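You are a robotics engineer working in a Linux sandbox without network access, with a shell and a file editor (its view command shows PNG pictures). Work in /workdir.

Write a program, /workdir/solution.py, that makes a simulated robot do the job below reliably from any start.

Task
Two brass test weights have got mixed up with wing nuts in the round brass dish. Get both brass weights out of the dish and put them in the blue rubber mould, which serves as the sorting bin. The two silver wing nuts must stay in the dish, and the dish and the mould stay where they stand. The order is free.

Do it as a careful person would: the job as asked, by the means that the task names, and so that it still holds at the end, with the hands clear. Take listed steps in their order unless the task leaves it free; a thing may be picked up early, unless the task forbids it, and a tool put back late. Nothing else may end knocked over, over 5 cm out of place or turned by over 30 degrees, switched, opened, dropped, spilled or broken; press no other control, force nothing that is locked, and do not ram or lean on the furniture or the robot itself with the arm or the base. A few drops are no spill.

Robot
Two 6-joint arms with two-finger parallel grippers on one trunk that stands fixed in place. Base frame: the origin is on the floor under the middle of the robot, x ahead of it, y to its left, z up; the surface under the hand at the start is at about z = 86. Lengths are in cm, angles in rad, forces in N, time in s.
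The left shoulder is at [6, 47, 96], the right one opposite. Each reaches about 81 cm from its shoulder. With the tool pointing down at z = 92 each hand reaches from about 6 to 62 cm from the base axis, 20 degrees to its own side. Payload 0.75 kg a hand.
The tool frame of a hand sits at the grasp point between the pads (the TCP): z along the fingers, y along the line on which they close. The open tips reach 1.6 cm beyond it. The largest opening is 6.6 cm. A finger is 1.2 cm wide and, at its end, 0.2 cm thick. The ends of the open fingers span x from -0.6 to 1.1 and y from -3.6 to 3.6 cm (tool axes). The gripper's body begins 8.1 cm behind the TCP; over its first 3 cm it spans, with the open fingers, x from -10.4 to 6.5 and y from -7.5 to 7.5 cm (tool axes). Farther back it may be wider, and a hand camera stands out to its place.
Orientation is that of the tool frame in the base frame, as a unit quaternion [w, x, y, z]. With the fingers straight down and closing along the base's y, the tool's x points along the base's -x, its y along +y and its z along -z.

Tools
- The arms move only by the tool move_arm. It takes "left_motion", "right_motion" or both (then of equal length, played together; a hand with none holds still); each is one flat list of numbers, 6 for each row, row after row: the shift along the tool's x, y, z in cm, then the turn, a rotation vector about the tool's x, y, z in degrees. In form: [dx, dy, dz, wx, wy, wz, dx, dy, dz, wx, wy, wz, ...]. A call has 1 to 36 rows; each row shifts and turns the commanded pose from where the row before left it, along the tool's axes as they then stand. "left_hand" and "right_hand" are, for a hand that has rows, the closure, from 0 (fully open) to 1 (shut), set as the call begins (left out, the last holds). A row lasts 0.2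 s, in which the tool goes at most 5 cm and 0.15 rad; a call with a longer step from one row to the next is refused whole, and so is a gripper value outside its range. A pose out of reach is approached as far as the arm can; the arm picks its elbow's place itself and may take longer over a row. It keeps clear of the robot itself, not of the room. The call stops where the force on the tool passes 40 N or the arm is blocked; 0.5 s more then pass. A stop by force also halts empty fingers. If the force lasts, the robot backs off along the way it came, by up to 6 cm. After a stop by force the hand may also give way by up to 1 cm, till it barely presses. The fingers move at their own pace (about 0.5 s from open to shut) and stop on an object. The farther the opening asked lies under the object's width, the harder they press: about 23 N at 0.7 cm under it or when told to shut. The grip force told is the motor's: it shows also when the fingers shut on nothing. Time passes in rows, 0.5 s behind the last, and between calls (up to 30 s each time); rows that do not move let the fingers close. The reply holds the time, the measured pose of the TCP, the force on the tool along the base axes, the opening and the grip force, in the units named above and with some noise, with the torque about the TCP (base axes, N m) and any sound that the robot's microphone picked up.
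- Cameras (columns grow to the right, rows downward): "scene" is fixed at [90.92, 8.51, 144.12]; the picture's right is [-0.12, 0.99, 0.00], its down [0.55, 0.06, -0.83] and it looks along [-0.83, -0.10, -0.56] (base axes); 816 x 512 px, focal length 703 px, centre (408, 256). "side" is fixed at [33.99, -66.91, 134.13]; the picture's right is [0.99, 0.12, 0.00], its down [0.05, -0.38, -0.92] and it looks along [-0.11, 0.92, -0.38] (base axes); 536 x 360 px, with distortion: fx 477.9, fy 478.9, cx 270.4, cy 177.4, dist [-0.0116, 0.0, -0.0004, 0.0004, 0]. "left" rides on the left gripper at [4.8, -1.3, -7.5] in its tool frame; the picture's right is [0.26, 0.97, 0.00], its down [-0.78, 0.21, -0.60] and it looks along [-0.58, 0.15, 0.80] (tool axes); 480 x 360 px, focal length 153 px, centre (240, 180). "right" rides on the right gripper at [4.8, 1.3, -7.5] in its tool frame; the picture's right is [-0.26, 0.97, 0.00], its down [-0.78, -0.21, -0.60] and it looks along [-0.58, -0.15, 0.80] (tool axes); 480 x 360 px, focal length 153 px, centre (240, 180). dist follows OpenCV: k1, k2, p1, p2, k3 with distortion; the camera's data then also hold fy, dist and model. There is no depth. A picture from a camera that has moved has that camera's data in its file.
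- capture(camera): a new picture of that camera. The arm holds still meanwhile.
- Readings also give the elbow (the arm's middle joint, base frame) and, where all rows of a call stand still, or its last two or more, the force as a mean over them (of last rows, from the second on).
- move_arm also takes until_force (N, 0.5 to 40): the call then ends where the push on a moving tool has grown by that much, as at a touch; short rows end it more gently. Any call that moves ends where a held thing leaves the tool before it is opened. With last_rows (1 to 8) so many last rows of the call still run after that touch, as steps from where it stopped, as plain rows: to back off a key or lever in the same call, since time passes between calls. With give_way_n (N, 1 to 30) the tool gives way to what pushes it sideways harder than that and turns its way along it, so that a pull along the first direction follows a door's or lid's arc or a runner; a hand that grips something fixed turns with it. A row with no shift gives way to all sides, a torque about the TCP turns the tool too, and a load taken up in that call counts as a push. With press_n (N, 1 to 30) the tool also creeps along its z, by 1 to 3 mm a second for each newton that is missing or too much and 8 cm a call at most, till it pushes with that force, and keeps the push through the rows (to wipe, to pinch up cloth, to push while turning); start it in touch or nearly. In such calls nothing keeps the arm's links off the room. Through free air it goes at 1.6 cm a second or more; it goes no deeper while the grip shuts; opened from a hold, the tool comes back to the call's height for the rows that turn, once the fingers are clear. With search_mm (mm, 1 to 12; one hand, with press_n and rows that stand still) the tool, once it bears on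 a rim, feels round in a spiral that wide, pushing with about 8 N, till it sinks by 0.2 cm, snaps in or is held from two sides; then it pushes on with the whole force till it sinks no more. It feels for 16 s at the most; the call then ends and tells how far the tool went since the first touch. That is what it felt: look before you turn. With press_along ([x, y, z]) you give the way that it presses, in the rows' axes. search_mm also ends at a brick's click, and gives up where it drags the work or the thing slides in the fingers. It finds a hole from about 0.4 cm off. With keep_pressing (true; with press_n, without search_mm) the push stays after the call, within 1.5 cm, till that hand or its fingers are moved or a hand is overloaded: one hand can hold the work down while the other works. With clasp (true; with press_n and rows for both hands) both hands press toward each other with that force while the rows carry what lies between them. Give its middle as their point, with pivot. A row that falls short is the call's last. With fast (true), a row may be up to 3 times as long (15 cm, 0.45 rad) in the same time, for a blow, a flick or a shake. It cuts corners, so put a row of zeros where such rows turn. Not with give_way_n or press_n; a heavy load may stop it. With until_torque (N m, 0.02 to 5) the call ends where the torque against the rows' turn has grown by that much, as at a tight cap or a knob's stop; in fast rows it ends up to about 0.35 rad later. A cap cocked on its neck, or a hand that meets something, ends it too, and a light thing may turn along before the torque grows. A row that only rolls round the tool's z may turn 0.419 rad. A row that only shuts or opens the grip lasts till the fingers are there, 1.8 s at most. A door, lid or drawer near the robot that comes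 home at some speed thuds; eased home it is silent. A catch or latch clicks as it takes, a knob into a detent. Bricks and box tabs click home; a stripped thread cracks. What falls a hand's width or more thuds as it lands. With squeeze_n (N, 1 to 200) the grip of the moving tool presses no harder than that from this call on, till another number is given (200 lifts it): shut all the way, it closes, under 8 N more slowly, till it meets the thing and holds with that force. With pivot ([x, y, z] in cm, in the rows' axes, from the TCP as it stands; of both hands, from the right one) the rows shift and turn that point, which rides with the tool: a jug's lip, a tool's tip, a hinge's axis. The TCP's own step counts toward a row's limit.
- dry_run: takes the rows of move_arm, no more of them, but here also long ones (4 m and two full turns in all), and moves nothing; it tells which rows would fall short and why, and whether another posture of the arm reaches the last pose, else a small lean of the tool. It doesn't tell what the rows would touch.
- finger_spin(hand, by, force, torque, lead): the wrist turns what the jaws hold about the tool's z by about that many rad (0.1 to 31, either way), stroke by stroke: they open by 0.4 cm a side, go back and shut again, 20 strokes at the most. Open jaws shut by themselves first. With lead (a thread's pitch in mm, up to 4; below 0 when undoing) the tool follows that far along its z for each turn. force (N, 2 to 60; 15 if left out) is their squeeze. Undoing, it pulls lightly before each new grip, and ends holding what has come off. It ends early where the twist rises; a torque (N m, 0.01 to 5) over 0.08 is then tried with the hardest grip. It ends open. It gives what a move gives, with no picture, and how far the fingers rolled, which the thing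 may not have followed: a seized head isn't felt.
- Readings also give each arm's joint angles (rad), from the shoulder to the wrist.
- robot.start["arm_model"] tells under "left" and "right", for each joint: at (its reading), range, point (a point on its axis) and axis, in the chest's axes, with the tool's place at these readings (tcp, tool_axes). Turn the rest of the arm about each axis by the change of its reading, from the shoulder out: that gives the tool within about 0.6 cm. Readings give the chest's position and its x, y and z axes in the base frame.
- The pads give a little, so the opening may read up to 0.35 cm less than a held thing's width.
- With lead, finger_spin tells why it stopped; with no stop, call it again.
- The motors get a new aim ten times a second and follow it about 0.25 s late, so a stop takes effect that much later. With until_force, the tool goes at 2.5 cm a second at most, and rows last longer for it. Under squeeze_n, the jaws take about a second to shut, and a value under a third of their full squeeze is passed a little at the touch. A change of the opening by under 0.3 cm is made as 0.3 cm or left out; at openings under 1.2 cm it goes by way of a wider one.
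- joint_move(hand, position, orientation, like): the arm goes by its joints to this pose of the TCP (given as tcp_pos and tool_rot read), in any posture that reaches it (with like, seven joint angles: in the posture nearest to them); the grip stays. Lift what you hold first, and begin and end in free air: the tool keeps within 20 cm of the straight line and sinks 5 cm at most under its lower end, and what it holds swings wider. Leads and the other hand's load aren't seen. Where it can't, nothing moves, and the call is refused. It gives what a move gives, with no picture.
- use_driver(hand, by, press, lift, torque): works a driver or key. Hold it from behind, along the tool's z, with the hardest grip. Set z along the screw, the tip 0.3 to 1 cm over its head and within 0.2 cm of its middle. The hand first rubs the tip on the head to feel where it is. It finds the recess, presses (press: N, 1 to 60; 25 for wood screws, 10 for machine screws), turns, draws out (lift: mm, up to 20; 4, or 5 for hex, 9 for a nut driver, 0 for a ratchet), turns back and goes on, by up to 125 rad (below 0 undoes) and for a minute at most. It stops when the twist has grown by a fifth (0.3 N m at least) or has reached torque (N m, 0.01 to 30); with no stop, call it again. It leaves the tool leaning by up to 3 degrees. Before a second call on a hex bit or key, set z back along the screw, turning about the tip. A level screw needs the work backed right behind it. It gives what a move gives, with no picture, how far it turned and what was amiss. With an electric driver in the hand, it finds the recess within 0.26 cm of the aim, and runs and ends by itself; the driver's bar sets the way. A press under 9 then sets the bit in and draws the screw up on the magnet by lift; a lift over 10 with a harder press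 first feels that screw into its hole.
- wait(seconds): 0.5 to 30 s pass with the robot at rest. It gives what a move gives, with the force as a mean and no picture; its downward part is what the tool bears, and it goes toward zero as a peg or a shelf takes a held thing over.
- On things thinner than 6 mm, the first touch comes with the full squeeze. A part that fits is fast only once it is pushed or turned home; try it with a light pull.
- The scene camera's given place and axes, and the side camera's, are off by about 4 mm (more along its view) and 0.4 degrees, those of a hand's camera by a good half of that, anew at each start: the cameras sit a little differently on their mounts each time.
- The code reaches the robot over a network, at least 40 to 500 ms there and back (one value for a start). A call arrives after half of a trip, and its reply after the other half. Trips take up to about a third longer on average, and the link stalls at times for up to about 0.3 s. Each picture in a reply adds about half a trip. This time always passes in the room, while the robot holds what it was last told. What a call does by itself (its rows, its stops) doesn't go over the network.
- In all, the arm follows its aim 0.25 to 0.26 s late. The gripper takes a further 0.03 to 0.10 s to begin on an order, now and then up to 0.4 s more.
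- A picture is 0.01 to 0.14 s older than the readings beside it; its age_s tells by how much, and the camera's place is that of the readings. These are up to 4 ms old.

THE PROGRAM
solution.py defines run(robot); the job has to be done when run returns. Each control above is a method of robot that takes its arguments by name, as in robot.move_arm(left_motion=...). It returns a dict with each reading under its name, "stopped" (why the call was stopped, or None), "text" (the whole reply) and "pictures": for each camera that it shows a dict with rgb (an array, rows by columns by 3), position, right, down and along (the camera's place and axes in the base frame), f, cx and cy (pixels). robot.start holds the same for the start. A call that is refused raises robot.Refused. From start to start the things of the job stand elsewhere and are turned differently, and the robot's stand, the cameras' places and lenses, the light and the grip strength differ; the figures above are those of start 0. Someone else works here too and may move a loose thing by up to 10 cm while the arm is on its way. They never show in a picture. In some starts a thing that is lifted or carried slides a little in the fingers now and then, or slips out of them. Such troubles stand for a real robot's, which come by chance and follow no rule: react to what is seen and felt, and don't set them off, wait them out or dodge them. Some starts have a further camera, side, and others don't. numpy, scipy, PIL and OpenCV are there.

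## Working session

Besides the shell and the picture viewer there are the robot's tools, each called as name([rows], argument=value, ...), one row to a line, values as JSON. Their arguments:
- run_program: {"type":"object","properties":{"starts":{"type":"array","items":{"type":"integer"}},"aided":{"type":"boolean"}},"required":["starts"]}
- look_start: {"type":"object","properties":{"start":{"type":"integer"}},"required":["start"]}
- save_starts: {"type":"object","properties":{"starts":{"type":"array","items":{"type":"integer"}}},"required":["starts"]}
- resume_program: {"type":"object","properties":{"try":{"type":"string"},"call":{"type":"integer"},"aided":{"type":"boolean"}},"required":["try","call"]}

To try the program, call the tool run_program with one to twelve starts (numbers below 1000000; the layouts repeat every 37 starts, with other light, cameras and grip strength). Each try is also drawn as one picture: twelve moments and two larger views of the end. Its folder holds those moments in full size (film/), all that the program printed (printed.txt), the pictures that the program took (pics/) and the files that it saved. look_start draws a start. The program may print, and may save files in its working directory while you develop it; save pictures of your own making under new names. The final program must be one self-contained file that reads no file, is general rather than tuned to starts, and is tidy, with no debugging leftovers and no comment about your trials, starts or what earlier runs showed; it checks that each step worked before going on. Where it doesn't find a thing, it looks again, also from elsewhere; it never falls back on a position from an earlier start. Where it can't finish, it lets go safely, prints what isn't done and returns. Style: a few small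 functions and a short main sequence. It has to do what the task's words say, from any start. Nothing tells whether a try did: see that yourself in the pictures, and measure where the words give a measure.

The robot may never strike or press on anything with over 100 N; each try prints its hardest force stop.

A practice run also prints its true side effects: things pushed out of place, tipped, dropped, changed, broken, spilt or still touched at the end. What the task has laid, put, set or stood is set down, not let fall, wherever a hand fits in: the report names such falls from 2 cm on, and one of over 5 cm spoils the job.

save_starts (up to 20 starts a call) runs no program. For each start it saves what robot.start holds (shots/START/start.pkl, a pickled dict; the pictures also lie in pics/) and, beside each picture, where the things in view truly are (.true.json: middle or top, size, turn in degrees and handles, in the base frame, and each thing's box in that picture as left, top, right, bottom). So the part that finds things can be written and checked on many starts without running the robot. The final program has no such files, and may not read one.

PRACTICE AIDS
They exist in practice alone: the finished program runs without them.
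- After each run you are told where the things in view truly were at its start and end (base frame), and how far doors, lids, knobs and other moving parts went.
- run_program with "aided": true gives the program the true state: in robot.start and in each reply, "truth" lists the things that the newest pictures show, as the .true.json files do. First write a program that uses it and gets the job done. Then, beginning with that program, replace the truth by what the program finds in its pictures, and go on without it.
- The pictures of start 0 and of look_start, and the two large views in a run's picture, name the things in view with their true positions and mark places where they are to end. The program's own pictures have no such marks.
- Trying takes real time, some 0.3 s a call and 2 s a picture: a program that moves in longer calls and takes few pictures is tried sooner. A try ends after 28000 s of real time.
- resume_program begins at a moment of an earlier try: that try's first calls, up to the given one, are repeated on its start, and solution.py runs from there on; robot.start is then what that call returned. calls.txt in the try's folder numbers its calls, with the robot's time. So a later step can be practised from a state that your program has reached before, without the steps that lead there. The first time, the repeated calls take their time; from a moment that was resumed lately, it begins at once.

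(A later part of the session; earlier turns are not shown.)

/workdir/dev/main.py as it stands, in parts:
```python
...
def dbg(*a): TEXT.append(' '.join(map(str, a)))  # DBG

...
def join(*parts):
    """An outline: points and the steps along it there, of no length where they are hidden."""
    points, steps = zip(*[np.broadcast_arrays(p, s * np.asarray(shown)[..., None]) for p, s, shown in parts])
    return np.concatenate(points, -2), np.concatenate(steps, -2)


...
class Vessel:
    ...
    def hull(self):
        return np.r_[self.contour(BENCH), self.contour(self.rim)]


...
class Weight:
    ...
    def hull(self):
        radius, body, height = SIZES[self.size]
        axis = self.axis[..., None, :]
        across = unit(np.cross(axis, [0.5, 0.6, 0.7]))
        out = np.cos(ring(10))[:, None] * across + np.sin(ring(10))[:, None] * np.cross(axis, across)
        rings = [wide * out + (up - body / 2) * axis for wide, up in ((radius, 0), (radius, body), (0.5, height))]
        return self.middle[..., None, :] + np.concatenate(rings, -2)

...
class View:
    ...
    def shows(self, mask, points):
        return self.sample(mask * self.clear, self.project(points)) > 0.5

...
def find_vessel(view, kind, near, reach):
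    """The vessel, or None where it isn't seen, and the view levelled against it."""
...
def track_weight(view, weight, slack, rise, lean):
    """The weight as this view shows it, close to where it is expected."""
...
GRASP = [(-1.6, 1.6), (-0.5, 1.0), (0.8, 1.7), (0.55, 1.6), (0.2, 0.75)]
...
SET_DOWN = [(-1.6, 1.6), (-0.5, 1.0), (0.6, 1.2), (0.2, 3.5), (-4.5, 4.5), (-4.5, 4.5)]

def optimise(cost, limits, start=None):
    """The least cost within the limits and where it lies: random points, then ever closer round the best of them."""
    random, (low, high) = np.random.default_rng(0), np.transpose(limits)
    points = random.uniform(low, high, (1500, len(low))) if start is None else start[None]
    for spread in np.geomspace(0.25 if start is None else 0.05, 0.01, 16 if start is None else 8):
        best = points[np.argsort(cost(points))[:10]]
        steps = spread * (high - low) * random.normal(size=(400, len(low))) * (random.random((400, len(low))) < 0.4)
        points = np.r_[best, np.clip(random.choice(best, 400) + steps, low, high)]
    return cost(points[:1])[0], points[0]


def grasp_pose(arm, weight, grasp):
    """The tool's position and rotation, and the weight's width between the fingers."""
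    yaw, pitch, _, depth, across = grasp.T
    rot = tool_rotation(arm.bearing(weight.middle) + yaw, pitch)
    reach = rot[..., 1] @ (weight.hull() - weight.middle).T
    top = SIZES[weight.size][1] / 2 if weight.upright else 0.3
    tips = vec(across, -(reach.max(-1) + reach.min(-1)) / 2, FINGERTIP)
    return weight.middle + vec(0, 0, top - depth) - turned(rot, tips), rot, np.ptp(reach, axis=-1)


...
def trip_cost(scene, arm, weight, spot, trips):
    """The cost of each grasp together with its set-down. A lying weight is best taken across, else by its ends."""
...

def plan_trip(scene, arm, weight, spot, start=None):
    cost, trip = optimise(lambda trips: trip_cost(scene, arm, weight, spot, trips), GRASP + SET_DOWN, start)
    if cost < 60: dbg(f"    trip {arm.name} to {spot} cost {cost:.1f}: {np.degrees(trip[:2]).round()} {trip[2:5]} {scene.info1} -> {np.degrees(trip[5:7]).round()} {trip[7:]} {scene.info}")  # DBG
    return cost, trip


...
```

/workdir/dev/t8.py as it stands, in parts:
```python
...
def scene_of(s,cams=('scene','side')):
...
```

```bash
        for arm in arms:
            cost, trip = plan_trip(scene, arm, weight, spot)
            routes.append((cost + onward, trip, arm, spot))
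    cost, trip, arm, spot = min(routes, key=lambda route: route[0])
    dbg("    ROUTE", arm.name, spot, [round(float(r[0]), 1) for r in routes])  # DBG
    if cost > HOPELESS:
        raise Setback(f"no arm can bring the {weight.size} weight to the mould")
    return arm, trip, spot


# ---------------------------------------------------------------- the job
''')
rep("ATTEMPTS = 12","HOPELESS, ATTEMPTS = 90.0, 12")
rep('''    def risk(self, arm, pos, rot, width, weight, held):
        """What speaks against each tool pose at a weight: a long stretch, tight gaps and tall things near the hand."""
        pos, rot, target = pos[:, None], rot[:, None], weight.middle.reshape(-1, 3).mean(0)
''','''    def risk(self, arm, pos, rot, width, weight, goal=None):
        """What speaks against each tool pose at a weight, or with it at a goal: a long stretch and tight gaps."""
        pos, rot, load = pos[:, None], rot[:, None], [] if goal is None else [weight.hull()]
''')
rep("[fingers, body] + [weight.hull()] * held, 1), camera, target, weight.size)","[fingers, body] + load, 1), camera, goal if load else weight.middle, weight.size)")
rep("@dataclass\nclass Weight","@dataclass(eq=False)\nclass Weight")
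s+='''
class Job:
    def __init__(self, robot):
        self.robot, self.scene = robot, Scene()
        self.arms = [Arm(robot, name) for name in HANDS]
        self.cameras = [name for name in robot.start["pictures"] if name not in HANDS]
        self.clue = None  # where a weight was last seen or held

    def holder(self):
        return next((arm for arm in self.arms if arm.holding), None)

    def nearest_arm(self, point):
        return min(self.arms, key=lambda arm: apart(arm.shoulder, point))

    def take_turn(self, arm):
        for other in self.arms:
            if other is not arm:
                other.park()

    def fixed_views(self):
        self.take_turn(None)
        return [View(self.robot.capture(camera=name)["pictures"][name]) for name in self.cameras]

    def overlook(self, arm, point, side):
        """Bring the hand's camera to where it looks down on the point, from the given side."""
        self.take_turn(arm)
        if arm.width < FULL_OPENING - 0.5:
            arm.rise(BENCH + 9)
            arm.grip(FULL_OPENING)
        yaw, pitches = arm.bearing(point) + side, np.linspace(0.15, 0.5, 8)
        pos = vec(*point[:2], TALLEST - 1 if self.scene.vessel_at(point) else HIGH - 1) - 4 * heading(yaw)
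        rot = tool_rotation(yaw, pitches[arm.stretch(pos, tool_rotation(yaw, pitches)) < EASY_STRETCH].min(initial=0.5))
        arm.travel(pos, rot)
        arm.go(pos, rot, 1.5, 1.0)

    def views_of_bench(self, fixed):
        """The fixed views, then as many from the hands as are asked for."""
        yield from fixed
        for y in () if self.holder() else (0, -14, 14):
            point = WORK_MIDDLE + [0, y, 0]
            self.overlook(self.nearest_arm(point), point, 0)
            yield self.nearest_arm(point).view()

    def survey(self):
        """Find the dish and the mould, and chart the bench round them."""
        fixed = self.fixed_views()
        for kind in (Dish, Mould):
            found = (find_vessel(view, kind, WORK_MIDDLE, WORK_RADIUS)[0] for view in self.views_of_bench(fixed))
            vessel = next(filter(None, found), self.scene.vessels.get(kind))
            if not vessel:
                raise Setback(f"the {kind.name} is not in sight")
            self.scene.update(vessel)
        self.scene.chart_anew(fixed)

    def look(self, arm, point, reach):
        """A hand picture, levelled against the vessel next to a point, and that vessel if it is seen within the reach."""
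        known = min(self.scene.vessels.values(), key=lambda vessel: vessel.outside(point))
        vessel, view = find_vessel(arm.view(), type(known), known.middle, reach)
        if vessel:
            self.scene.update(vessel)
            arm.level = view.level
        LOG.append((known.name, {k: v for k, v in view.__dict__.items() if k in ("rgb", "f", "centre", "eye", "axes", "pivot", "level")}, arm.name, arm.pose(), arm.width, [v.pose for v in self.scene.vessels.values()]))  # DBG
        return view, vessel

    def inspect(self, arm, point, side=0.0):
        """Look for the missing weights at a point. What is seen off to the side is looked at again from above."""
        scene = self.scene
        for _ in range(3):
            expected = scene.vessel_at(point)
            point = expected.middle if expected else point
            dbg(f"  inspect {expected and expected.name} {point} {arm.name} {side} missing {scene.missing()}")  # DBG
            self.overlook(arm, point, side)
            view, vessel = self.look(arm, point, 13)
            if expected and not vessel:
                return
            if expected and apart(vessel.middle, point) > 3:
                point = vessel.middle
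                continue
            if expected:
                scene.chart(view)
                if isinstance(vessel, Dish):
                    scene.note_nuts(view)
                scene.weights.update((weight.size, weight) for weight in scene.find_missing(view, vessel, point))
            for weight in scene.find_missing(view, None, point)[:1] if scene.missing() else ():
                if expected or apart(weight.middle, point) > 2.5:
                    point = weight.middle
                    break
                scene.weights[weight.size] = weight
            else:
                return

    def places_to_look(self):
        if self.clue is not None:
            yield self.clue
        yield from (vessel.middle for vessel in list(self.scene.vessels.values()))
        for view in self.fixed_views():
            yield from (weight.middle for weight in self.scene.find_missing(view, None, WORK_MIDDLE))

    def search(self):
        """Look for the missing weights; from other sides too, unless there is other work to do first."""
        for side in (0.0, 0.9, -0.9):
            for point in self.places_to_look() if self.scene.missing() else ():
                self.inspect(self.nearest_arm(point), point, side)
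                if not self.scene.missing():
                    break
            if self.scene.unsorted():
                break

    def follow(self, arm, weight, first):
        """The weight in a new hand picture."""
        scene, inside = self.scene, self.scene.vessel_at(weight.middle)
        view, vessel = self.look(arm, weight.middle, 2.5)
        if first and vessel and isinstance(inside, Dish):
            scene.note_nuts(view)
        expected = scene.weights[weight.size]
        view = scene.only(view, scene.vessel_at(expected.middle))
        seen = track_weight(view, expected, 1.6 if first and not inside else 0.6, 0.1 if vessel else 0.3, 0.02 if weight.upright else 0.1)
        if seen.score < WEIGHT_MATCH - 0.1 or first and inside and not vessel:
            raise Setback(f"the {weight.size} weight is no longer where it was")
        scene.weights[weight.size] = seen
        return seen

    def pick(self, arm, weight, trip, spot):
        """Come down on a weight in steps, with a look after each, and lift it."""
        self.take_turn(arm)
        self.clue = weight.middle
        arm.travel(*grasp_pose(arm, weight, trip[:len(GRASP)])[:2])
        for height in (HOVER, 3.0, 1.0, 0.0):
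            pos, rot, span = grasp_pose(arm, weight, trip[:len(GRASP)])
            if height > 1 and abs(arm.width - span - trip[2]) > 0.3:
                arm.grip(span + trip[2])
            arm.approach(pos, rot, height)
            weight = self.follow(arm, weight, height == HOVER)
            if height == HOVER:
                trip = plan_trip(self.scene, arm, weight, spot, trip)[1]
        pos, rot, span = grasp_pose(arm, weight, trip[:len(GRASP)])
        opening, miss = arm.width, arm.pose()[0] - pos
        dbg(f"    miss {miss}")  # DBG
        if apart(miss, np.zeros(2)) > 0.6 or miss[2] > trip[3] - 0.25:
            raise Setback("the fingers did not get round the weight")
        held = weight.in_hand(*arm.pose())
        arm.grip(0)
        dbg(f"    gripped {arm.width} span {span:.2f} held {held.middle} {held.axis}")  # DBG
        if abs(arm.width - span + 0.1) > 0.5:
            arm.grip(opening)
            raise Setback("the grip missed the weight's body")
        del self.scene.weights[weight.size]
        arm.holding = held.moved(vec(0, -held.hull()[:, 1].max() / 2 - held.hull()[:, 1].min() / 2, 0))
        arm.rise(pos[2] + HOVER)

    def check_hold(self, arm, view):
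        """See how the weight sits in the fingers."""
        seen = track_weight(view, arm.holding.moved(*arm.pose()), 0.4, 0.3, 0.15)
        if seen.score > WEIGHT_MATCH:
            arm.holding = seen.in_hand(*arm.pose())
        dbg(f"    hold {arm.holding.middle} {arm.holding.axis} width {arm.width}")  # DBG

    def put(self, arm, spot):
        """Lower the held weight in steps to a spot on the bench or, for None, into the mould, and let go."""
        scene = self.scene
        self.take_turn(arm)
        cost, way = plan_set_down(scene, arm, spot)
        if spot is None and cost > HOPELESS / 2:
            spot = scene.handover_spot(self.arms)
            cost, way = plan_set_down(scene, arm, spot)
        if cost > HOPELESS:
            raise Setback("there is no place to set the weight down")
        arm.travel(*set_down_pose(scene, arm, arm.holding, spot, way))
        for height in (HOVER, 3.0, 1.0, 0.0):
            arm.approach(*set_down_pose(scene, arm, arm.holding, spot, way), height)
            view, vessel = self.look(arm, scene.vessels[Mould].middle if spot is None else spot, 2.5) if height else (arm.view(), True)
            if spot is None and not vessel and height > 1:
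                raise Setback("the mould is no longer where it was")
            self.check_hold(arm, view)
            if height > 1:
                way = plan_set_down(scene, arm, spot, way)[1]
        weight = arm.holding.moved(*arm.pose())
        fall = weight.hull()[:, 2].min() - scene.floor_at(weight.middle)
        dbg(f"    release at {weight.middle} {weight.axis} fall {fall:.2f}")  # DBG
        if fall > way[3] + 1.0 or spot is None and scene.vessels[Mould].outside(weight.middle) > -1.2:
            raise Setback("the weight did not get down to its place")
        arm.grip(arm.width + 0.1 + way[2])
        arm.rise(arm.pose()[0][2] + HOVER)
        scene.weights = {w.size: w for w in scene.weights.values() if spot is not None or w in scene.unsorted()}
        self.clue = weight.middle
        self.inspect(arm, weight.middle)

    def sort_weights(self):
        """Carry weights till none is found outside the mould."""
        for _ in range(ATTEMPTS):
            arm, spot = self.holder(), None
            if not arm:
                self.search()
                if not self.scene.unsorted():
                    return
                weight = max(self.scene.unsorted(), key=lambda w: (not self.scene.vessel_at(w.middle), w.score))
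                dbg(f"TRIP {weight.size} {weight.middle} {weight.axis}")  # DBG
                arm, trip, spot = plan_route(self.scene, self.arms, weight)
                self.pick(arm, weight, trip, spot)
            self.put(arm, spot)

    def back_off(self):
        """Lift the hands clear and forget what may have changed."""
        for arm in self.arms:
            if not arm.parked:
                self.clue = arm.pose()[0]
                arm.leads = LEADS.copy()
                with suppress(Setback):
                    arm.rise(arm.safe_height(arm.pose()[1]))
        if not self.holder():
            self.scene.weights = {}

    def finish(self):
        with suppress(Setback):
            self.take_turn(None)
        left = self.scene.missing() + [weight.size for weight in self.scene.unsorted()]
        print(f"Not seen in the mould: the {' and the '.join(left)} weight." if left else "Both weights are in the mould.")


def run(robot):
    job = Job(robot)
    for _ in range(ATTEMPTS):
        try:
            job.survey()
            job.sort_weights()
            break
        except Setback as setback:
            print(f"Looking again: {setback}.")
            dbg("SETBACK", setback)  # DBG
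            job.back_off()
    job.finish()


_run = run  # DBG
def run(robot):  # DBG
    try: _run(robot)  # DBG
    finally: pickle.dump((LOG, MOVES), open("log.pkl", "wb")); open("dbg.txt", "w").write("\\n".join(TEXT) + "\\n")  # DBG
'''
rep("import copy\n","import copy\nfrom contextlib import suppress\n")
s=s.replace("at, turned, slopes = self.forward(angles)","at, facing, slopes = self.forward(angles)").replace("turn_between(turned, rot)], rcond","turn_between(facing, rot)], rcond")
open('main.py','w').write(s)
E
cat > t8.py <<'E'
from v7 import *
import main as M, time
class Fake:
    def __init__(s,st): s.start=st
def scene_of(s,cams=('scene','side')):
    st=start(s);T=truth(s);sc=Scene();arms=[Arm(Fake(st),n) for n in HANDS]
    W={k:np.array(T[n][0]['centre'][:2]) for k,n in(('large','large test weight'),('small','middle test weight'))}
    for v in vessels(s): sc.update(v)
    y=np.radians(T['large test weight'][0]['yaw'])
    sc.nuts=np.array([np.r_[n['centre'][:2],87.5]+k*heading(y) for n in T['wing nut'] for k in np.linspace(-1.5,1.5,7)])
    sc.weights={k:Weight(k,np.r_[W[k],86.4+SIZES[k][1]/2],UP) for k in W}
    sc.chart_anew([View(st['pictures'][n]) for n in cams if n in st['pictures']])
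    return sc,arms
if __name__=='__main__':
  for s in map(int,sys.argv[1:]):
    sc,arms=scene_of(s)
    for k in ('large','small'):
        t=time.time();TEXT.clear()
        try: arm,trip,spot=plan_route(sc,arms,sc.weights[k])
        except Setback as e: print(e)
        print(s,k,f'{time.time()-t:.1f}s');print(*TEXT,sep='\n')
        if spot is not None:
            w=Weight(k,spot+SIZES[k][1]/2*UP,UP);sc.weights[k]=w;arm,trip,spot=plan_route(sc,arms,w)
        pos,rot,span=grasp_pose(arm,sc.weights[k],trip[:5]);held=sc.weights[k].in_hand(pos,rot)
        w=held.moved(*set_down_pose(sc,arm,held,None,trip[5:]));sc.weights[k]=Weight(k,np.r_[w.middle[:2],86.5+SIZES[k][1]/2],UP)
E
python3 t8.py 0 7 10
```

```text
0 large 1.2s
    trip left to None cost 4.3: [-46.  28.] [1.22 1.4  0.51] gap 0.53 tall 0.0 stretch 58.3 pos [36.69 -8.51 89.15] -> [-34.  22.] [ 1.19  0.32  1.83 -1.19] gap 0.72 tall 0.0 stretch 42.7 pos [39.39 14.33 89.73]
    trip right to None cost 12.4: [-28. -22.] [1.6  1.34 0.73] gap 0.68 tall 0.0 stretch 58.0 pos [37.77 -8.29 88.77] -> [28. 49.] [ 0.86  1.35 -1.87  0.1 ] gap 0.52 tall 0.0 stretch 56.8 pos [35.73 15.51 91.03]
    ROUTE left None [4.3, 12.4]
0 small 3.5s
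    trip left to None cost 8.9: [52. 24.] [1.13 1.08 0.61] gap 0.25 tall 0.0 stretch 58.7 pos [41.19 -4.39 89.12] -> [-53.  23.] [ 0.66  0.27 -2.32 -0.9 ] gap 0.67 tall 0.0 stretch 41.1 pos [35.29 14.48 89.53]
    trip right to None cost 8.1: [-18.  29.] [1.33 1.15 0.52] gap 0.85 tall 0.0 stretch 47.2 pos [41.03 -4.57 89.  ] -> [15. 40.] [ 1.12  1.26 -1.44  1.19] gap 0.42 tall 0.0 stretch 58.3 pos [36.06 16.03 90.47]
    handover [53.  0. 86.] cost 3.1 room 8.1 gap 8.7
    trip left to None cost 3.7: [ 3. 31.] [1.7  1.32 0.61] gap 1.06 tall 0.0 stretch 56.9 pos [52.78  0.19 88.47] -> [-51.  25.] [ 0.76  0.22 -2.15 -1.06] gap 0.58 tall 0.0 stretch 40.4 pos [35.47 14.45 89.31]
    trip right to None cost 8.4: [19. 32.] [1.34 1.13 0.55] gap 1.02 tall 0.0 stretch 56.9 pos [52.83 -0.35 88.61] -> [15. 40.] [ 0.79  1.36 -1.44  1.27] gap 0.51 tall 0.0 stretch 58.3 pos [36.06 16.08 90.54]
    trip left to [53.  0. 86.] cost 8.0: [53. 25.] [0.84 1.24 0.51] gap 0.29 tall 0.0 stretch 58.6 pos [41.08 -4.39 88.93] -> [-1. 29.] [ 1.08  0.35 -4.29 -0.05] gap 0.75 tall 0.0 stretch 57.3 pos [52.81  0.2  88.93]
    trip right to [53.  0. 86.] cost 2.3: [-12.  25.] [1.54 1.34 0.36] gap 0.89 tall 0.0 stretch 48.1 pos [41.03 -4.61 88.76] -> [ 0. 28.] [1.2  0.33 1.4  2.16] gap 0.72 tall 0.0 stretch 57.7 pos [52.74 -0.26 88.72]
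    ROUTE right None [8.9, 8.1, 15.7, 10.0]
7 large 3.5s
    trip right to None cost 18.2: [12. 14.] [1.05 0.94 0.75] gap 0.36 tall 0.0 stretch 57.4 pos [ 61.27 -22.1   89.69] -> [-1. 40.] [ 1.02  1.48 -2.98 -0.26] gap 0.37 tall 0.0 stretch 58.5 pos [59.12 -0.72 91.65]
    handover [43.  0. 86.] cost 0.1 room 9.0 gap 12.4
    trip left to None cost 16.1: [-57.  30.] [1.04 0.77 0.58] gap 2.00 tall 0.0 stretch 56.0 pos [43.09  0.28 89.41] -> [-6. 44.] [ 1.17  1.61 -2.23 -0.57] gap 0.28 tall 0.0 stretch 58.7 pos [59.64 -0.42 91.66]
    trip right to None cost 12.7: [50. 34.] [1.17 1.11 0.54] gap 1.61 tall 0.0 stretch 53.9 pos [43.09 -0.45 89.01] -> [ 6. 43.] [ 0.98  1.52 -2.03  0.59] gap 0.22 tall 0.0 stretch 58.5 pos [59.85 -0.14 91.12]
    trip right to [43.  0. 86.] cost 5.6: [12. 11.] [1.3  1.03 0.68] gap 0.36 tall 0.0 stretch 58.3 pos [ 61.28 -22.09  89.57] -> [-27.  15.] [ 1.19  0.3  -1.76 -4.5 ] gap 0.70 tall 0.0 stretch 57.1 pos [43.26  0.12 89.56]
    ROUTE right None [1292.6, 18.2, 1302.7, 22.3]
7 small 3.5s
    trip right to None cost 15.9: [ 2. 29.] [1.41 0.94 0.32] gap 0.93 tall 0.0 stretch 57.3 pos [ 65.66 -18.73  89.12] -> [ 6. 45.] [ 0.93  1.37 -1.21  1.18] gap 0.08 tall 0.0 stretch 58.7 pos [60.57  0.35 90.64]
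    handover [43.  0. 86.] cost 0.1 room 9.0 gap 12.4
    trip left to None cost 16.0: [-57.  35.] [1.49 0.8  0.67] gap 1.60 tall 0.0 stretch 55.0 pos [43.12  0.36 89.  ] -> [-3. 49.] [ 1.1   1.56 -1.02 -1.43] gap 0.23 tall 0.0 stretch 58.7 pos [60.8  -1.29 91.14]
    trip right to None cost 15.4: [50. 37.] [1.53 0.87 0.66] gap 1.51 tall 0.0 stretch 53.5 pos [43.09 -0.42 88.9 ] -> [ 8. 48.] [ 1.15  1.58 -0.75  1.07] gap 0.18 tall 0.0 stretch 58.6 pos [61.11  0.3  91.05]
    trip right to [43.  0. 86.] cost 2.3: [-0. 28.] [1.7  1.35 0.39] gap 0.75 tall 0.0 stretch 57.8 pos [ 65.74 -18.67  88.74] -> [39. 25.] [ 1.2   0.33 -0.38  2.08] gap 0.73 tall 0.0 stretch 54.4 pos [43.   -0.37 88.74]
    ROUTE right None [1387.2, 15.9, 1399.7, 21.7]
10 large 3.5s
    trip right to None cost 24.1: [ 6. 24.] [1.01 0.55 0.54] gap -0.07 tall 0.0 stretch 58.6 pos [59.49 -9.6  90.03] -> [ 6. 42.] [ 1.2   1.34 -1.54  1.02] gap 0.54 tall 0.0 stretch 58.6 pos [51.98  7.1  91.63]
    handover [40. -1. 86.] cost 0.0 room 9.0 gap 8.8
    trip left to None cost 3.3: [45. 15.] [1.7  1.27 0.3 ] gap 1.49 tall 0.0 stretch 56.5 pos [39.88 -0.98 88.85] -> [-36.  21.] [ 1.2   0.52 -1.3  -0.9 ] gap 0.60 tall 0.0 stretch 57.7 pos [52.55  5.9  89.98]
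    trip right to None cost 10.1: [50. 35.] [1.46 1.12 0.61] gap 1.64 tall 0.0 stretch 51.3 pos [40.1  -1.42 89.04] -> [13. 45.] [ 1.06  1.26 -1.06  1.49] gap 0.35 tall 0.0 stretch 58.5 pos [52.55  7.56 90.89]
    trip right to [40. -1. 86.] cost 14.4: [ 9. 24.] [1.14 1.06 0.75] gap -0.15 tall 0.0 stretch 58.8 pos [59.63 -9.47 89.61] -> [-25.  19.] [ 1.2   0.33  4.06 -3.72] gap 0.73 tall 0.0 stretch 52.9 pos [40.12 -0.94 89.62]
    ROUTE right [40. -1. 86.] [99.8, 24.1, 106.6, 21.7]
10 small 3.5s
    trip right to None cost 18.5: [-10.  54.] [1.42 0.92 0.45] gap 0.10 tall 0.0 stretch 54.9 pos [63.27 -5.56 88.88] -> [13. 47.] [ 1.06  1.42 -0.33  1.94] gap 0.27 tall 0.0 stretch 58.7 pos [53.11  7.73 90.66]
    handover [40. -1. 86.] cost 0.0 room 9.0 gap 8.8
    trip left to None cost 5.5: [-57.  16.] [1.36 1.23 0.54] gap 1.19 tall 0.0 stretch 57.2 pos [39.97 -1.07 88.56] -> [28. 15.] [ 0.87  1.15 -3.7   0.4 ] gap 0.39 tall 0.0 stretch 57.0 pos [50.29  6.98 90.24]
    trip right to None cost 11.4: [61. 40.] [1.45 1.   0.75] gap 1.44 tall 0.0 stretch 52.7 pos [40.19 -1.41 88.81] -> [14. 46.] [ 1.06  1.4  -0.88  1.76] gap 0.38 tall 0.0 stretch 58.7 pos [52.75  7.86 90.76]
    trip right to [40. -1. 86.] cost 9.9: [-12.  48.] [1.31 1.39 0.2 ] gap 0.10 tall 0.0 stretch 56.4 pos [63.23 -5.53 88.32] -> [47. 44.] [1.2  0.34 3.32 1.79] gap 0.74 tall 0.0 stretch 48.9 pos [40.2  -2.03 88.42]
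    ROUTE right None [121.0, 18.5, 126.1, 19.4]
```

```bash
cd /workdir/dev; cat > t10.py <<'E'
from t8 import *
def opt(cost,limits,seed,n0,n,rounds,keep,p,s0=0.25):
    random, (low, high) = np.random.default_rng(seed), np.transpose(limits)
    points = random.uniform(low, high, (n0, len(low)))
    for spread in np.geomspace(s0, 0.01, rounds):
        best = points[np.argsort(cost(points))[:keep]]
        steps = spread * (high - low) * random.normal(size=(n, len(low))) * (random.random((n, len(low))) < p)
        points = np.r_[best, np.clip(random.choice(best, n) + steps, low, high)]
    return cost(points[:1])[0]
def opt2(cost,limits,seed,n0,n,rounds,keep,p):
    random, (low, high) = np.random.default_rng(seed), np.transpose(limits)
    points = random.uniform(low, high, (n0, len(low)))
    for _ in range(rounds):
        best = points[np.argsort(cost(points))[:keep]]
        spread = 0.5 * 0.02 ** random.random((n, 1))
        steps = spread * (high - low) * random.normal(size=(n, len(low))) * (random.random((n, len(low))) < p)
        points = np.r_[best, np.clip(random.choice(best, n) + steps + (random.choice(best, n) - random.choice(best, n)) * random.random((n, 1)), low, high)]
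    return cost(points[:1])[0]
for s,k,a in ((0,'small',0),(7,'large',1),(10,'small',1),(10,'large',1),(3,'large',1),(24,'small',0)):
    sc,arms=scene_of(s);f=lambda t:trip_cost(sc,arms[a],sc.weights[k],None,t);o=f'{s} {k}'
    for fn,cfg in ((opt,(1500,400,16,10,0.4)),(opt,(2000,500,30,25,0.4)),(opt2,(2000,400,25,20,0.3)),(opt2,(2000,500,40,30,0.3))):
        t=time.time();o+=' | '+' '.join(f'{fn(f,GRASP+SET_DOWN,seed,*cfg):.1f}' for seed in range(3))+f' {(time.time()-t)/3:.1f}s'
    print(o)
E
python3 t10.py
```

```text
0 small | 7.8 7.5 7.7 0.6s | 7.4 7.4 7.3 1.3s | 7.7 7.4 7.3 0.9s | 7.3 7.3 7.3 1.8s
7 large | 18.2 18.0 20.1 0.6s | 19.6 17.9 18.1 1.2s | 18.0 17.9 18.7 0.9s | 17.8 17.7 17.7 1.7s
10 small | 18.1 18.6 18.4 0.6s | 18.5 17.9 18.1 1.3s | 17.8 17.7 17.8 0.9s | 17.7 17.6 17.7 1.7s
10 large | 24.1 23.3 22.5 0.6s | 23.0 22.2 22.6 1.3s | 22.4 22.4 22.4 0.9s | 22.1 22.3 22.1 1.6s
3 large | 5.4 4.5 5.4 0.6s | 4.6 4.3 4.3 1.3s | 4.6 4.5 4.5 0.9s | 4.2 4.7 4.3 1.7s
24 small | 1.6 1.8 2.3 0.6s | 1.6 1.7 1.6 1.3s | 1.7 1.6 1.7 0.9s | 1.6 1.6 1.6 1.7s
```

```bash
cd /workdir/dev; cat > ed.py <<'E'
class Ed:
    def __init__(s,f='/workdir/dev/main.py'): s.f=f; s.s=open(f).read()
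    def rep(s,a,b):
        assert s.s.count(a)==1,(s.s.count(a),a)
        s.s=s.s.replace(a,b)
    def between(s,a,b,new):
        assert s.s.count(a)==1,(s.s.count(a),a)
        i=s.s.index(a);j=s.s.index(b,i) if b else len(s.s)
        s.s=s.s[:i]+new+s.s[j:]
    def save(s):
        open(s.f,'w').write(s.s); compile(s.s,s.f,'exec'); open('/workdir/solution.py','w').write(s.s)
E
python3 - <<'E'
from ed import Ed
e=Ed()
e.between('def optimise(','def grasp_pose','''def optimise(cost, limits, near=None):
    """The least cost within the limits, or near a point, and where it lies; each round varies the best points so far."""
    random, (low, high) = np.random.default_rng(0), np.transpose(limits)
    if near is not None:
        low, high = np.clip([near - 0.12 * (high - low), near + 0.12 * (high - low)], low, high)
    points = random.uniform(low, high, (2000, len(low)))
    for _ in range(28 if near is None else 12):
        best = points[np.argsort(cost(points))[:20]]
        parents, one, other = random.choice(best, (3, 400))
        jumps = 0.5 * (high - low) * 0.02 ** random.random((400, 1)) * random.normal(size=parents.shape)
        children = parents + (one - other) * random.random((400, 1)) + jumps * (random.random(parents.shape) < 0.3)
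        points = np.r_[best, np.clip(children, low, high)]
    return cost(points[:1])[0], points[0]


''')
e.s=e.s.replace("spot, start=None):","spot, near=None):").replace("SET_DOWN, start)","SET_DOWN, near)")
e.rep('''        vessel, view = find_vessel(arm.view(), type(known), known.middle, reach)
        if vessel:''','''        vessel, view = None, arm.view()
        if view.eye[2] > known.rim + 2.5:
            vessel, view = find_vessel(view, type(known), known.middle, reach)
        if vessel:''')
e.rep('''        seen = track_weight(view, expected, 1.6''','''        if not first and view.shows(1, expected.hull()).mean() < 0.6:
            dbg("      hidden")  # DBG
            return expected
        seen = track_weight(view, expected, 1.6''')
e.save()
E
```

```text
(no output)
```

run_program(starts=[0,1,3,7,10], aided=true)

```text
start 0: the program ran to its end; ended at 108 s after 78 calls; force stops 0; side effects: none; picture: runs/013_start0/film.png
truly, at the start (base frame, cm): middle test weight middle [41.3, -4.4, 88.0], turned 5.0 degrees; soap mould middle [37.6, 15.3, 88.5], turned 1.0 degrees; large test weight middle [36.6, -8.8, 88.2], turned 5.0 degrees; brass dish middle [38.9, -6.6, 88.9], turned 5.0 degrees; wing nut middle [41.6, -8.9, 87.2], turned 5.0 degrees; wing nut middle [36.2, -4.3, 87.2], turned 5.0 degrees; workshop rag middle [47.8, -28.6, 86.1], its own corners [[41.4, -38.5, 86.1], [56.0, -36.6, 86.1], [54.0, -19.1, 86.1], [39.4, -20.9, 86.2]], 100% lying open; diesel injector middle [44.5, 32.0, 92.5], turned 5.0 degrees; diesel injector middle [44.2, 36.0, 92.5], turned 5.0 degrees; diesel injector middle [43.9, 40.0, 92.5], turned 5.0 degrees; injector rack middle [44.0, 38.0, 88.0], turned 5.0 degrees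; vice crank middle [34.7, -53.1, 94.3], turned to 0.0 degrees (shut 0.0, open 360.0); diesel injector middle [43.5, 44.0, 92.5], turned 5.0 degrees; blow booth door middle [68.9, -29.3, 97.7], turned to 0.0 degrees (shut 0.0, open 105.0); bench vice jaw middle [46.0, -52.1, 94.3], slid to 0.0 (shut 0.0, open 5.6)
truly, at the end (base frame, cm): middle test weight middle [35.7, 16.9, 88.1], turned 22.0 degrees; soap mould middle [37.6, 15.3, 88.5], turned 1.0 degrees; large test weight middle [37.0, 14.2, 88.3], turned 30.0 degrees; diesel injector middle [44.2, 36.0, 92.5], turned 5.0 degrees; diesel injector middle [44.5, 32.0, 92.5], turned 5.0 degrees; diesel injector middle [43.9, 40.0, 92.5], turned 5.0 degrees; vice crank middle [34.7, -53.1, 94.3], turned to 0.0 degrees (shut 0.0, open 360.0); diesel injector middle [43.5, 44.0, 92.5], turned 5.0 degrees; injector rack middle [44.0, 38.0, 88.0], turned 5.0 degrees; bench vice jaw middle [46.0, -52.1, 94.3], slid to 0.0 (shut 0.0, open 5.6); workshop rag middle [47.8, -28.6, 86.1], its own corners [[41.4, -38.5, 86.1], [56.0, -36.6, 86.1], [54.0, -19.1, 86.1], [39.4, -20.9, 86.2]], 100% lying open; rusty pipe nipple middle [41.4, 57.6, 87.3], turned 95.0 degrees; wing nut middle [41.7, -8.8, 87.2], turned 5.0 degrees; brass dish middle [39.0, -6.6, 88.9], turned 5.0 degrees; wing nut middle [36.3, -4.3, 87.2], turned 5.0 degrees; rusty coach bolt middle [40.3, 63.3, 86.9], turned 95.0 degrees
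truly, parts that move: vice crank turns from 0 (shut) to 360 (open) degrees: 0 at the start, 0 to 0 on the way, 0 at the end; blow booth door turns from 0 (shut) to 105 (open) degrees: 0 at the start, 0 to 0 on the way, 0 at the end; bench vice jaw slides from 0 (shut) to 56 (open) mm: 0 at the start, 0 to 0 on the way, 0 at the end; battery charger switch turns from 0 (shut) to 70 (open) degrees: -0 at the start, -0 to -0 on the way, -0 at the end; injector tester pump lever turns from 0 (shut) to 40 (open) degrees: -0 at the start, -0 to -0 on the way, -0 at the end
Looking again: the mould is no longer where it was.
Both weights are in the mould.

start 1: the program ran to its end; ended at 259 s after 151 calls; force stops 0; side effects: none; picture: runs/013_start1/film.png
truly, at the start (base frame, cm): middle test weight middle [46.0, -12.5, 88.0], turned -4.0 degrees; soap mould middle [59.2, 6.1, 88.5], turned -153.0 degrees; large test weight middle [40.7, -16.2, 88.2], turned -4.0 degrees; brass dish middle [43.3, -14.3, 88.9], turned -4.0 degrees; wing nut middle [41.0, -11.7, 87.2], turned -4.0 degrees; wing nut middle [45.6, -17.0, 87.2], turned -4.0 degrees; diesel injector middle [53.7, 23.0, 92.5], turned -4.0 degrees; workshop rag middle [47.6, -37.4, 86.1], its own corners [[39.7, -46.2, 86.1], [54.4, -46.6, 86.1], [55.2, -29.0, 86.1], [40.4, -28.5, 86.2]], 100% lying open; diesel injector middle [54.0, 27.0, 92.5], turned -4.0 degrees; diesel injector middle [54.3, 31.0, 92.5], turned -4.0 degrees; injector rack middle [54.2, 29.0, 88.0], turned -4.0 degrees; diesel injector middle [54.6, 35.0, 92.5], turned -4.0 degrees; vice crank middle [30.8, -59.6, 94.3], turned to 0.0 degrees (shut 0.0, open 360.0)
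truly, at the end (base frame, cm): middle test weight middle [62.1, 5.9, 88.1], turned 43.0 degrees; soap mould middle [59.3, 5.8, 88.5], turned -153.0 degrees; large test weight middle [59.3, 3.6, 88.3], turned 62.0 degrees; vice crank middle [30.8, -59.6, 94.3], turned to 0.0 degrees (shut 0.0, open 360.0); workshop rag middle [47.6, -37.4, 86.1], its own corners [[39.7, -46.2, 86.1], [54.4, -46.6, 86.1], [55.2, -29.0, 86.1], [40.4, -28.5, 86.2]], 100% lying open; brass dish middle [43.3, -14.3, 88.9], turned -4.0 degrees; wing nut middle [45.6, -17.0, 87.2], turned -4.0 degrees; diesel injector middle [54.3, 31.0, 92.5], turned -4.0 degrees; wing nut middle [41.0, -11.7, 87.2], turned -4.0 degrees; diesel injector middle [54.0, 27.0, 92.5], turned -4.0 degrees; diesel injector middle [54.6, 35.0, 92.5], turned -4.0 degrees; diesel injector middle [53.7, 23.0, 92.5], turned -4.0 degrees; bench vice jaw middle [42.2, -60.4, 94.3], slid to 0.0 (shut 0.0, open 5.6); injector rack middle [54.2, 29.0, 88.0], turned -4.0 degrees; rusty pipe nipple middle [54.6, 48.8, 87.3], turned 86.0 degrees; rusty coach bolt middle [54.5, 54.5, 86.9], turned 86.0 degrees
truly, parts that move: vice crank turns from 0 (shut) to 360 (open) degrees: 0 at the start, 0 to 0 on the way, 0 at the end; bench vice jaw slides from 0 (shut) to 56 (open) mm: 0 at the start, 0 to 0 on the way, 0 at the end; battery charger switch turns from 0 (shut) to 70 (open) degrees: -0 at the start, -0 to -0 on the way, -0 at the end; blow booth door turns from 0 (shut) to 105 (open) degrees: 0 at the start, 0 to 0 on the way, 0 at the end; injector tester pump lever turns from 0 (shut) to 40 (open) degrees: -0 at the start, -0 to -0 on the way, -0 at the end; pressure pipe union turns from 0 (shut) to 85 (open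) degrees: 85 at the start, 85 to 85 on the way, 85 at the end
Looking again: the large weight is no longer where it was.
Both weights are in the mould.

start 3: the program ran to its end; ended at 152 s after 107 calls; force stops 0; side effects: none; picture: runs/013_start3/film.png
truly, at the start (base frame, cm): middle test weight middle [50.8, -12.6, 88.0], turned 7.0 degrees; soap mould middle [32.4, 8.5, 88.5], turned -70.0 degrees; large test weight middle [46.3, -17.2, 88.2], turned 7.0 degrees; diesel injector middle [40.5, 22.4, 92.5], turned 7.0 degrees; wing nut middle [45.8, -12.7, 87.2], turned 7.0 degrees; diesel injector middle [40.0, 26.4, 92.5], turned 7.0 degrees; brass dish middle [48.6, -14.9, 88.9], turned 7.0 degrees; diesel injector middle [39.6, 30.4, 92.5], turned 7.0 degrees; wing nut middle [51.3, -17.1, 87.2], turned 7.0 degrees; injector rack middle [39.8, 28.4, 88.0], turned 7.0 degrees; diesel injector middle [39.1, 34.3, 92.5], turned 7.0 degrees; workshop rag middle [45.6, -38.0, 86.1], its own corners [[39.5, -48.2, 86.1], [54.0, -45.9, 86.1], [51.5, -28.4, 86.1], [36.9, -30.7, 86.2]], 100% lying open; injector tester pump lever middle [66.8, 23.4, 109.9], turned to -0.0 degrees (shut 0.0, open 40.0); blow booth door middle [66.7, -38.2, 97.7], turned to 0.0 degrees (shut 0.0, open 105.0); battery charger switch middle [69.6, -12.5, 90.5], turned to -0.0 degrees (shut 0.0, open 70.0)
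truly, at the end (base frame, cm): middle test weight middle [33.7, 9.0, 88.1], turned 19.0 degrees; soap mould middle [32.4, 8.5, 88.5], turned -70.0 degrees; large test weight middle [32.7, 6.5, 88.3], turned -17.0 degrees; diesel injector middle [39.1, 34.3, 92.5], turned 7.0 degrees; diesel injector middle [39.6, 30.4, 92.5], turned 7.0 degrees; diesel injector middle [40.0, 26.4, 92.5], turned 7.0 degrees; diesel injector middle [40.5, 22.4, 92.5], turned 7.0 degrees; injector rack middle [39.8, 28.4, 88.0], turned 7.0 degrees; rusty pipe nipple middle [36.6, 47.9, 87.3], turned 97.0 degrees; rusty coach bolt middle [35.3, 53.5, 86.9], turned 97.0 degrees; workshop rag middle [45.6, -38.0, 86.1], its own corners [[39.5, -48.2, 86.1], [54.0, -45.9, 86.1], [51.5, -28.4, 86.1], [36.9, -30.7, 86.2]], 100% lying open; vice crank middle [33.2, -63.0, 94.3], turned to 0.0 degrees (shut 0.0, open 360.0); rusty hinge strap middle [35.2, 60.1, 86.4], turned 97.0 degrees; wing nut middle [45.8, -12.7, 87.2], turned 7.0 degrees; brass dish middle [48.6, -14.9, 88.9], turned 7.0 degrees; bench vice jaw middle [44.5, -61.7, 94.3], slid to 0.0 (shut 0.0, open 5.6)
truly, parts that move: injector tester pump lever turns from 0 (shut) to 40 (open) degrees: -0 at the start, -0 to -0 on the way, -0 at the end; blow booth door turns from 0 (shut) to 105 (open) degrees: 0 at the start, 0 to 0 on the way, 0 at the end; battery charger switch turns from 0 (shut) to 70 (open) degrees: -0 at the start, -0 to -0 on the way, -0 at the end; vice crank turns from 0 (shut) to 360 (open) degrees: 0 at the start, 0 to 0 on the way, 0 at the end; bench vice jaw slides from 0 (shut) to 56 (open) mm: 0 at the start, 0 to 0 on the way, 0 at the end; wire wheel switch turns from 0 (shut) to 70 (open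) degrees: 0 at the start, 0 to 0 on the way, 0 at the end
Looking again: the weight slipped out.
Looking again: the weight slipped out.
Both weights are in the mould.

start 7: the program ran to its end; ended at 216 s after 126 calls; force stops 0; side effects: none; picture: runs/013_start7/film.png
truly, at the start (base frame, cm): middle test weight middle [66.1, -18.5, 88.0], turned -2.0 degrees; soap mould middle [62.3, -0.3, 88.5], turned -169.0 degrees; large test weight middle [61.0, -22.3, 88.2], turned -2.0 degrees; diesel injector middle [49.1, 18.2, 92.5], turned -2.0 degrees; diesel injector middle [49.2, 22.2, 92.5], turned -2.0 degrees; diesel injector middle [49.4, 26.2, 92.5], turned -2.0 degrees; injector rack middle [49.3, 24.2, 88.0], turned -2.0 degrees; diesel injector middle [49.6, 30.2, 92.5], turned -2.0 degrees; workshop rag middle [44.7, -42.3, 86.1], its own corners [[37.1, -51.3, 86.1], [51.8, -51.3, 86.1], [52.0, -33.7, 86.1], [37.3, -33.7, 86.2]], 100% lying open; wing nut middle [61.2, -17.8, 87.2], turned -2.0 degrees
truly, at the end (base frame, cm): middle test weight middle [62.7, 0.6, 88.1], turned 3.0 degrees; soap mould middle [62.4, -0.4, 88.5], turned -169.0 degrees; large test weight middle [60.2, -0.3, 88.3], turned 0.0 degrees; diesel injector middle [49.6, 30.2, 92.5], turned -2.0 degrees; diesel injector middle [49.4, 26.2, 92.5], turned -2.0 degrees; diesel injector middle [49.2, 22.2, 92.5], turned -2.0 degrees; workshop rag middle [44.7, -42.3, 86.1], its own corners [[37.1, -51.3, 86.1], [51.8, -51.3, 86.1], [52.0, -33.7, 86.1], [37.3, -33.7, 86.2]], 100% lying open; diesel injector middle [49.1, 18.2, 92.5], turned -2.0 degrees; injector rack middle [49.3, 24.2, 88.0], turned -2.0 degrees; rusty pipe nipple middle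 [49.2, 44.0, 87.3], turned 88.0 degrees; vice crank middle [28.6, -65.0, 94.3], turned to 0.0 degrees (shut 0.0, open 360.0); rusty coach bolt middle [48.9, 49.8, 86.9], turned 88.0 degrees; bench vice jaw middle [40.0, -65.5, 94.3], slid to 0.0 (shut 0.0, open 5.6); rusty hinge strap middle [49.7, 56.2, 86.4], turned 88.0 degrees; blow booth door middle [65.5, -45.7, 97.7], turned to 0.0 degrees (shut 0.0, open 105.0)
truly, parts that move: vice crank turns from 0 (shut) to 360 (open) degrees: 0 at the start, 0 to 0 on the way, 0 at the end; bench vice jaw slides from 0 (shut) to 56 (open) mm: 0 at the start, 0 to 0 on the way, 0 at the end; blow booth door turns from 0 (shut) to 105 (open) degrees: 0 at the start, 0 to 0 on the way, 0 at the end; battery charger switch turns from 0 (shut) to 70 (open) degrees: -0 at the start, -0 to -0 on the way, -0 at the end; injector tester pump lever turns from 0 (shut) to 40 (open) degrees: -0 at the start, -0 to -0 on the way, -0 at the end; pressure pipe union turns from 0 (shut) to 85 (open) degrees: 85 at the start, 85 to 85 on the way, 85 at the end; gauge valve turns from 0 (shut) to 90 (open) degrees: 0 at the start, 0 to 0 on the way, 0 at the end
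Not seen in the mould: the small weight.

start 10: the program ran to its end; ended at 209 s after 138 calls; force stops 0; side effects: none; picture: runs/013_start10/film.png
truly, at the start (base frame, cm): middle test weight middle [64.2, -5.1, 88.0], turned 5.0 degrees; soap mould middle [53.9, 6.6, 88.5], turned 172.0 degrees; large test weight middle [59.6, -9.5, 88.2], turned 5.0 degrees; diesel injector middle [42.2, 29.0, 92.5], turned 5.0 degrees; diesel injector middle [41.8, 33.0, 92.5], turned 5.0 degrees; diesel injector middle [41.4, 37.0, 92.5], turned 5.0 degrees; workshop rag middle [46.0, -31.6, 86.1], its own corners [[39.7, -41.5, 86.1], [54.3, -39.6, 86.1], [52.1, -22.0, 86.1], [37.5, -24.0, 86.2]], 100% lying open; injector rack middle [41.6, 35.0, 88.0], turned 5.0 degrees; diesel injector middle [41.1, 41.0, 92.5], turned 5.0 degrees; wing nut middle [59.2, -5.1, 87.2], turned 5.0 degrees; brass dish middle [61.9, -7.3, 88.9], turned 5.0 degrees
truly, at the end (base frame, cm): middle test weight middle [52.6, 5.5, 88.1], turned 3.0 degrees; soap mould middle [53.9, 6.6, 88.5], turned 172.0 degrees; large test weight middle [52.9, 8.5, 88.3], turned 34.0 degrees; diesel injector middle [41.8, 33.0, 92.5], turned 5.0 degrees; diesel injector middle [41.4, 37.0, 92.5], turned 5.0 degrees; diesel injector middle [42.2, 29.0, 92.5], turned 5.0 degrees; diesel injector middle [41.1, 41.0, 92.5], turned 5.0 degrees; injector rack middle [41.6, 35.0, 88.0], turned 5.0 degrees; vice crank middle [33.1, -56.2, 94.3], turned to 0.0 degrees (shut 0.0, open 360.0); workshop rag middle [46.0, -31.6, 86.1], its own corners [[39.7, -41.5, 86.1], [54.3, -39.6, 86.1], [52.1, -22.0, 86.1], [37.5, -24.0, 86.2]], 100% lying open; bench vice jaw middle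 [44.4, -55.1, 94.3], slid to 0.0 (shut 0.0, open 5.6); rusty pipe nipple middle [38.8, 54.6, 87.3], turned 95.0 degrees; rusty coach bolt middle [37.7, 60.2, 86.9], turned 95.0 degrees; rusty hinge strap middle [37.6, 66.7, 86.4], turned 95.0 degrees; blow booth door middle [67.1, -32.1, 97.7], turned to 0.0 degrees (shut 0.0, open 105.0)
truly, parts that move: vice crank turns from 0 (shut) to 360 (open) degrees: 0 at the start, 0 to 0 on the way, 0 at the end; bench vice jaw slides from 0 (shut) to 56 (open) mm: 0 at the start, 0 to 0 on the way, 0 at the end; blow booth door turns from 0 (shut) to 105 (open) degrees: 0 at the start, 0 to 0 on the way, 0 at the end; battery charger switch turns from 0 (shut) to 70 (open) degrees: -0 at the start, -0 to -0 on the way, -0 at the end; injector tester pump lever turns from 0 (shut) to 40 (open) degrees: -0 at the start, -0 to -0 on the way, -0 at the end; blow booth air valve turns from 0 (shut) to 90 (open) degrees: 0 at the start, 0 to 0 on the way, 0 at the end; pressure pipe union turns from 0 (shut) to 85 (open) degrees: 85 at the start, 85 to 85 on the way, 85 at the end
Looking again: the small weight is no longer where it was.
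Looking again: the mould is no longer where it was.
Both weights are in the mould.
```

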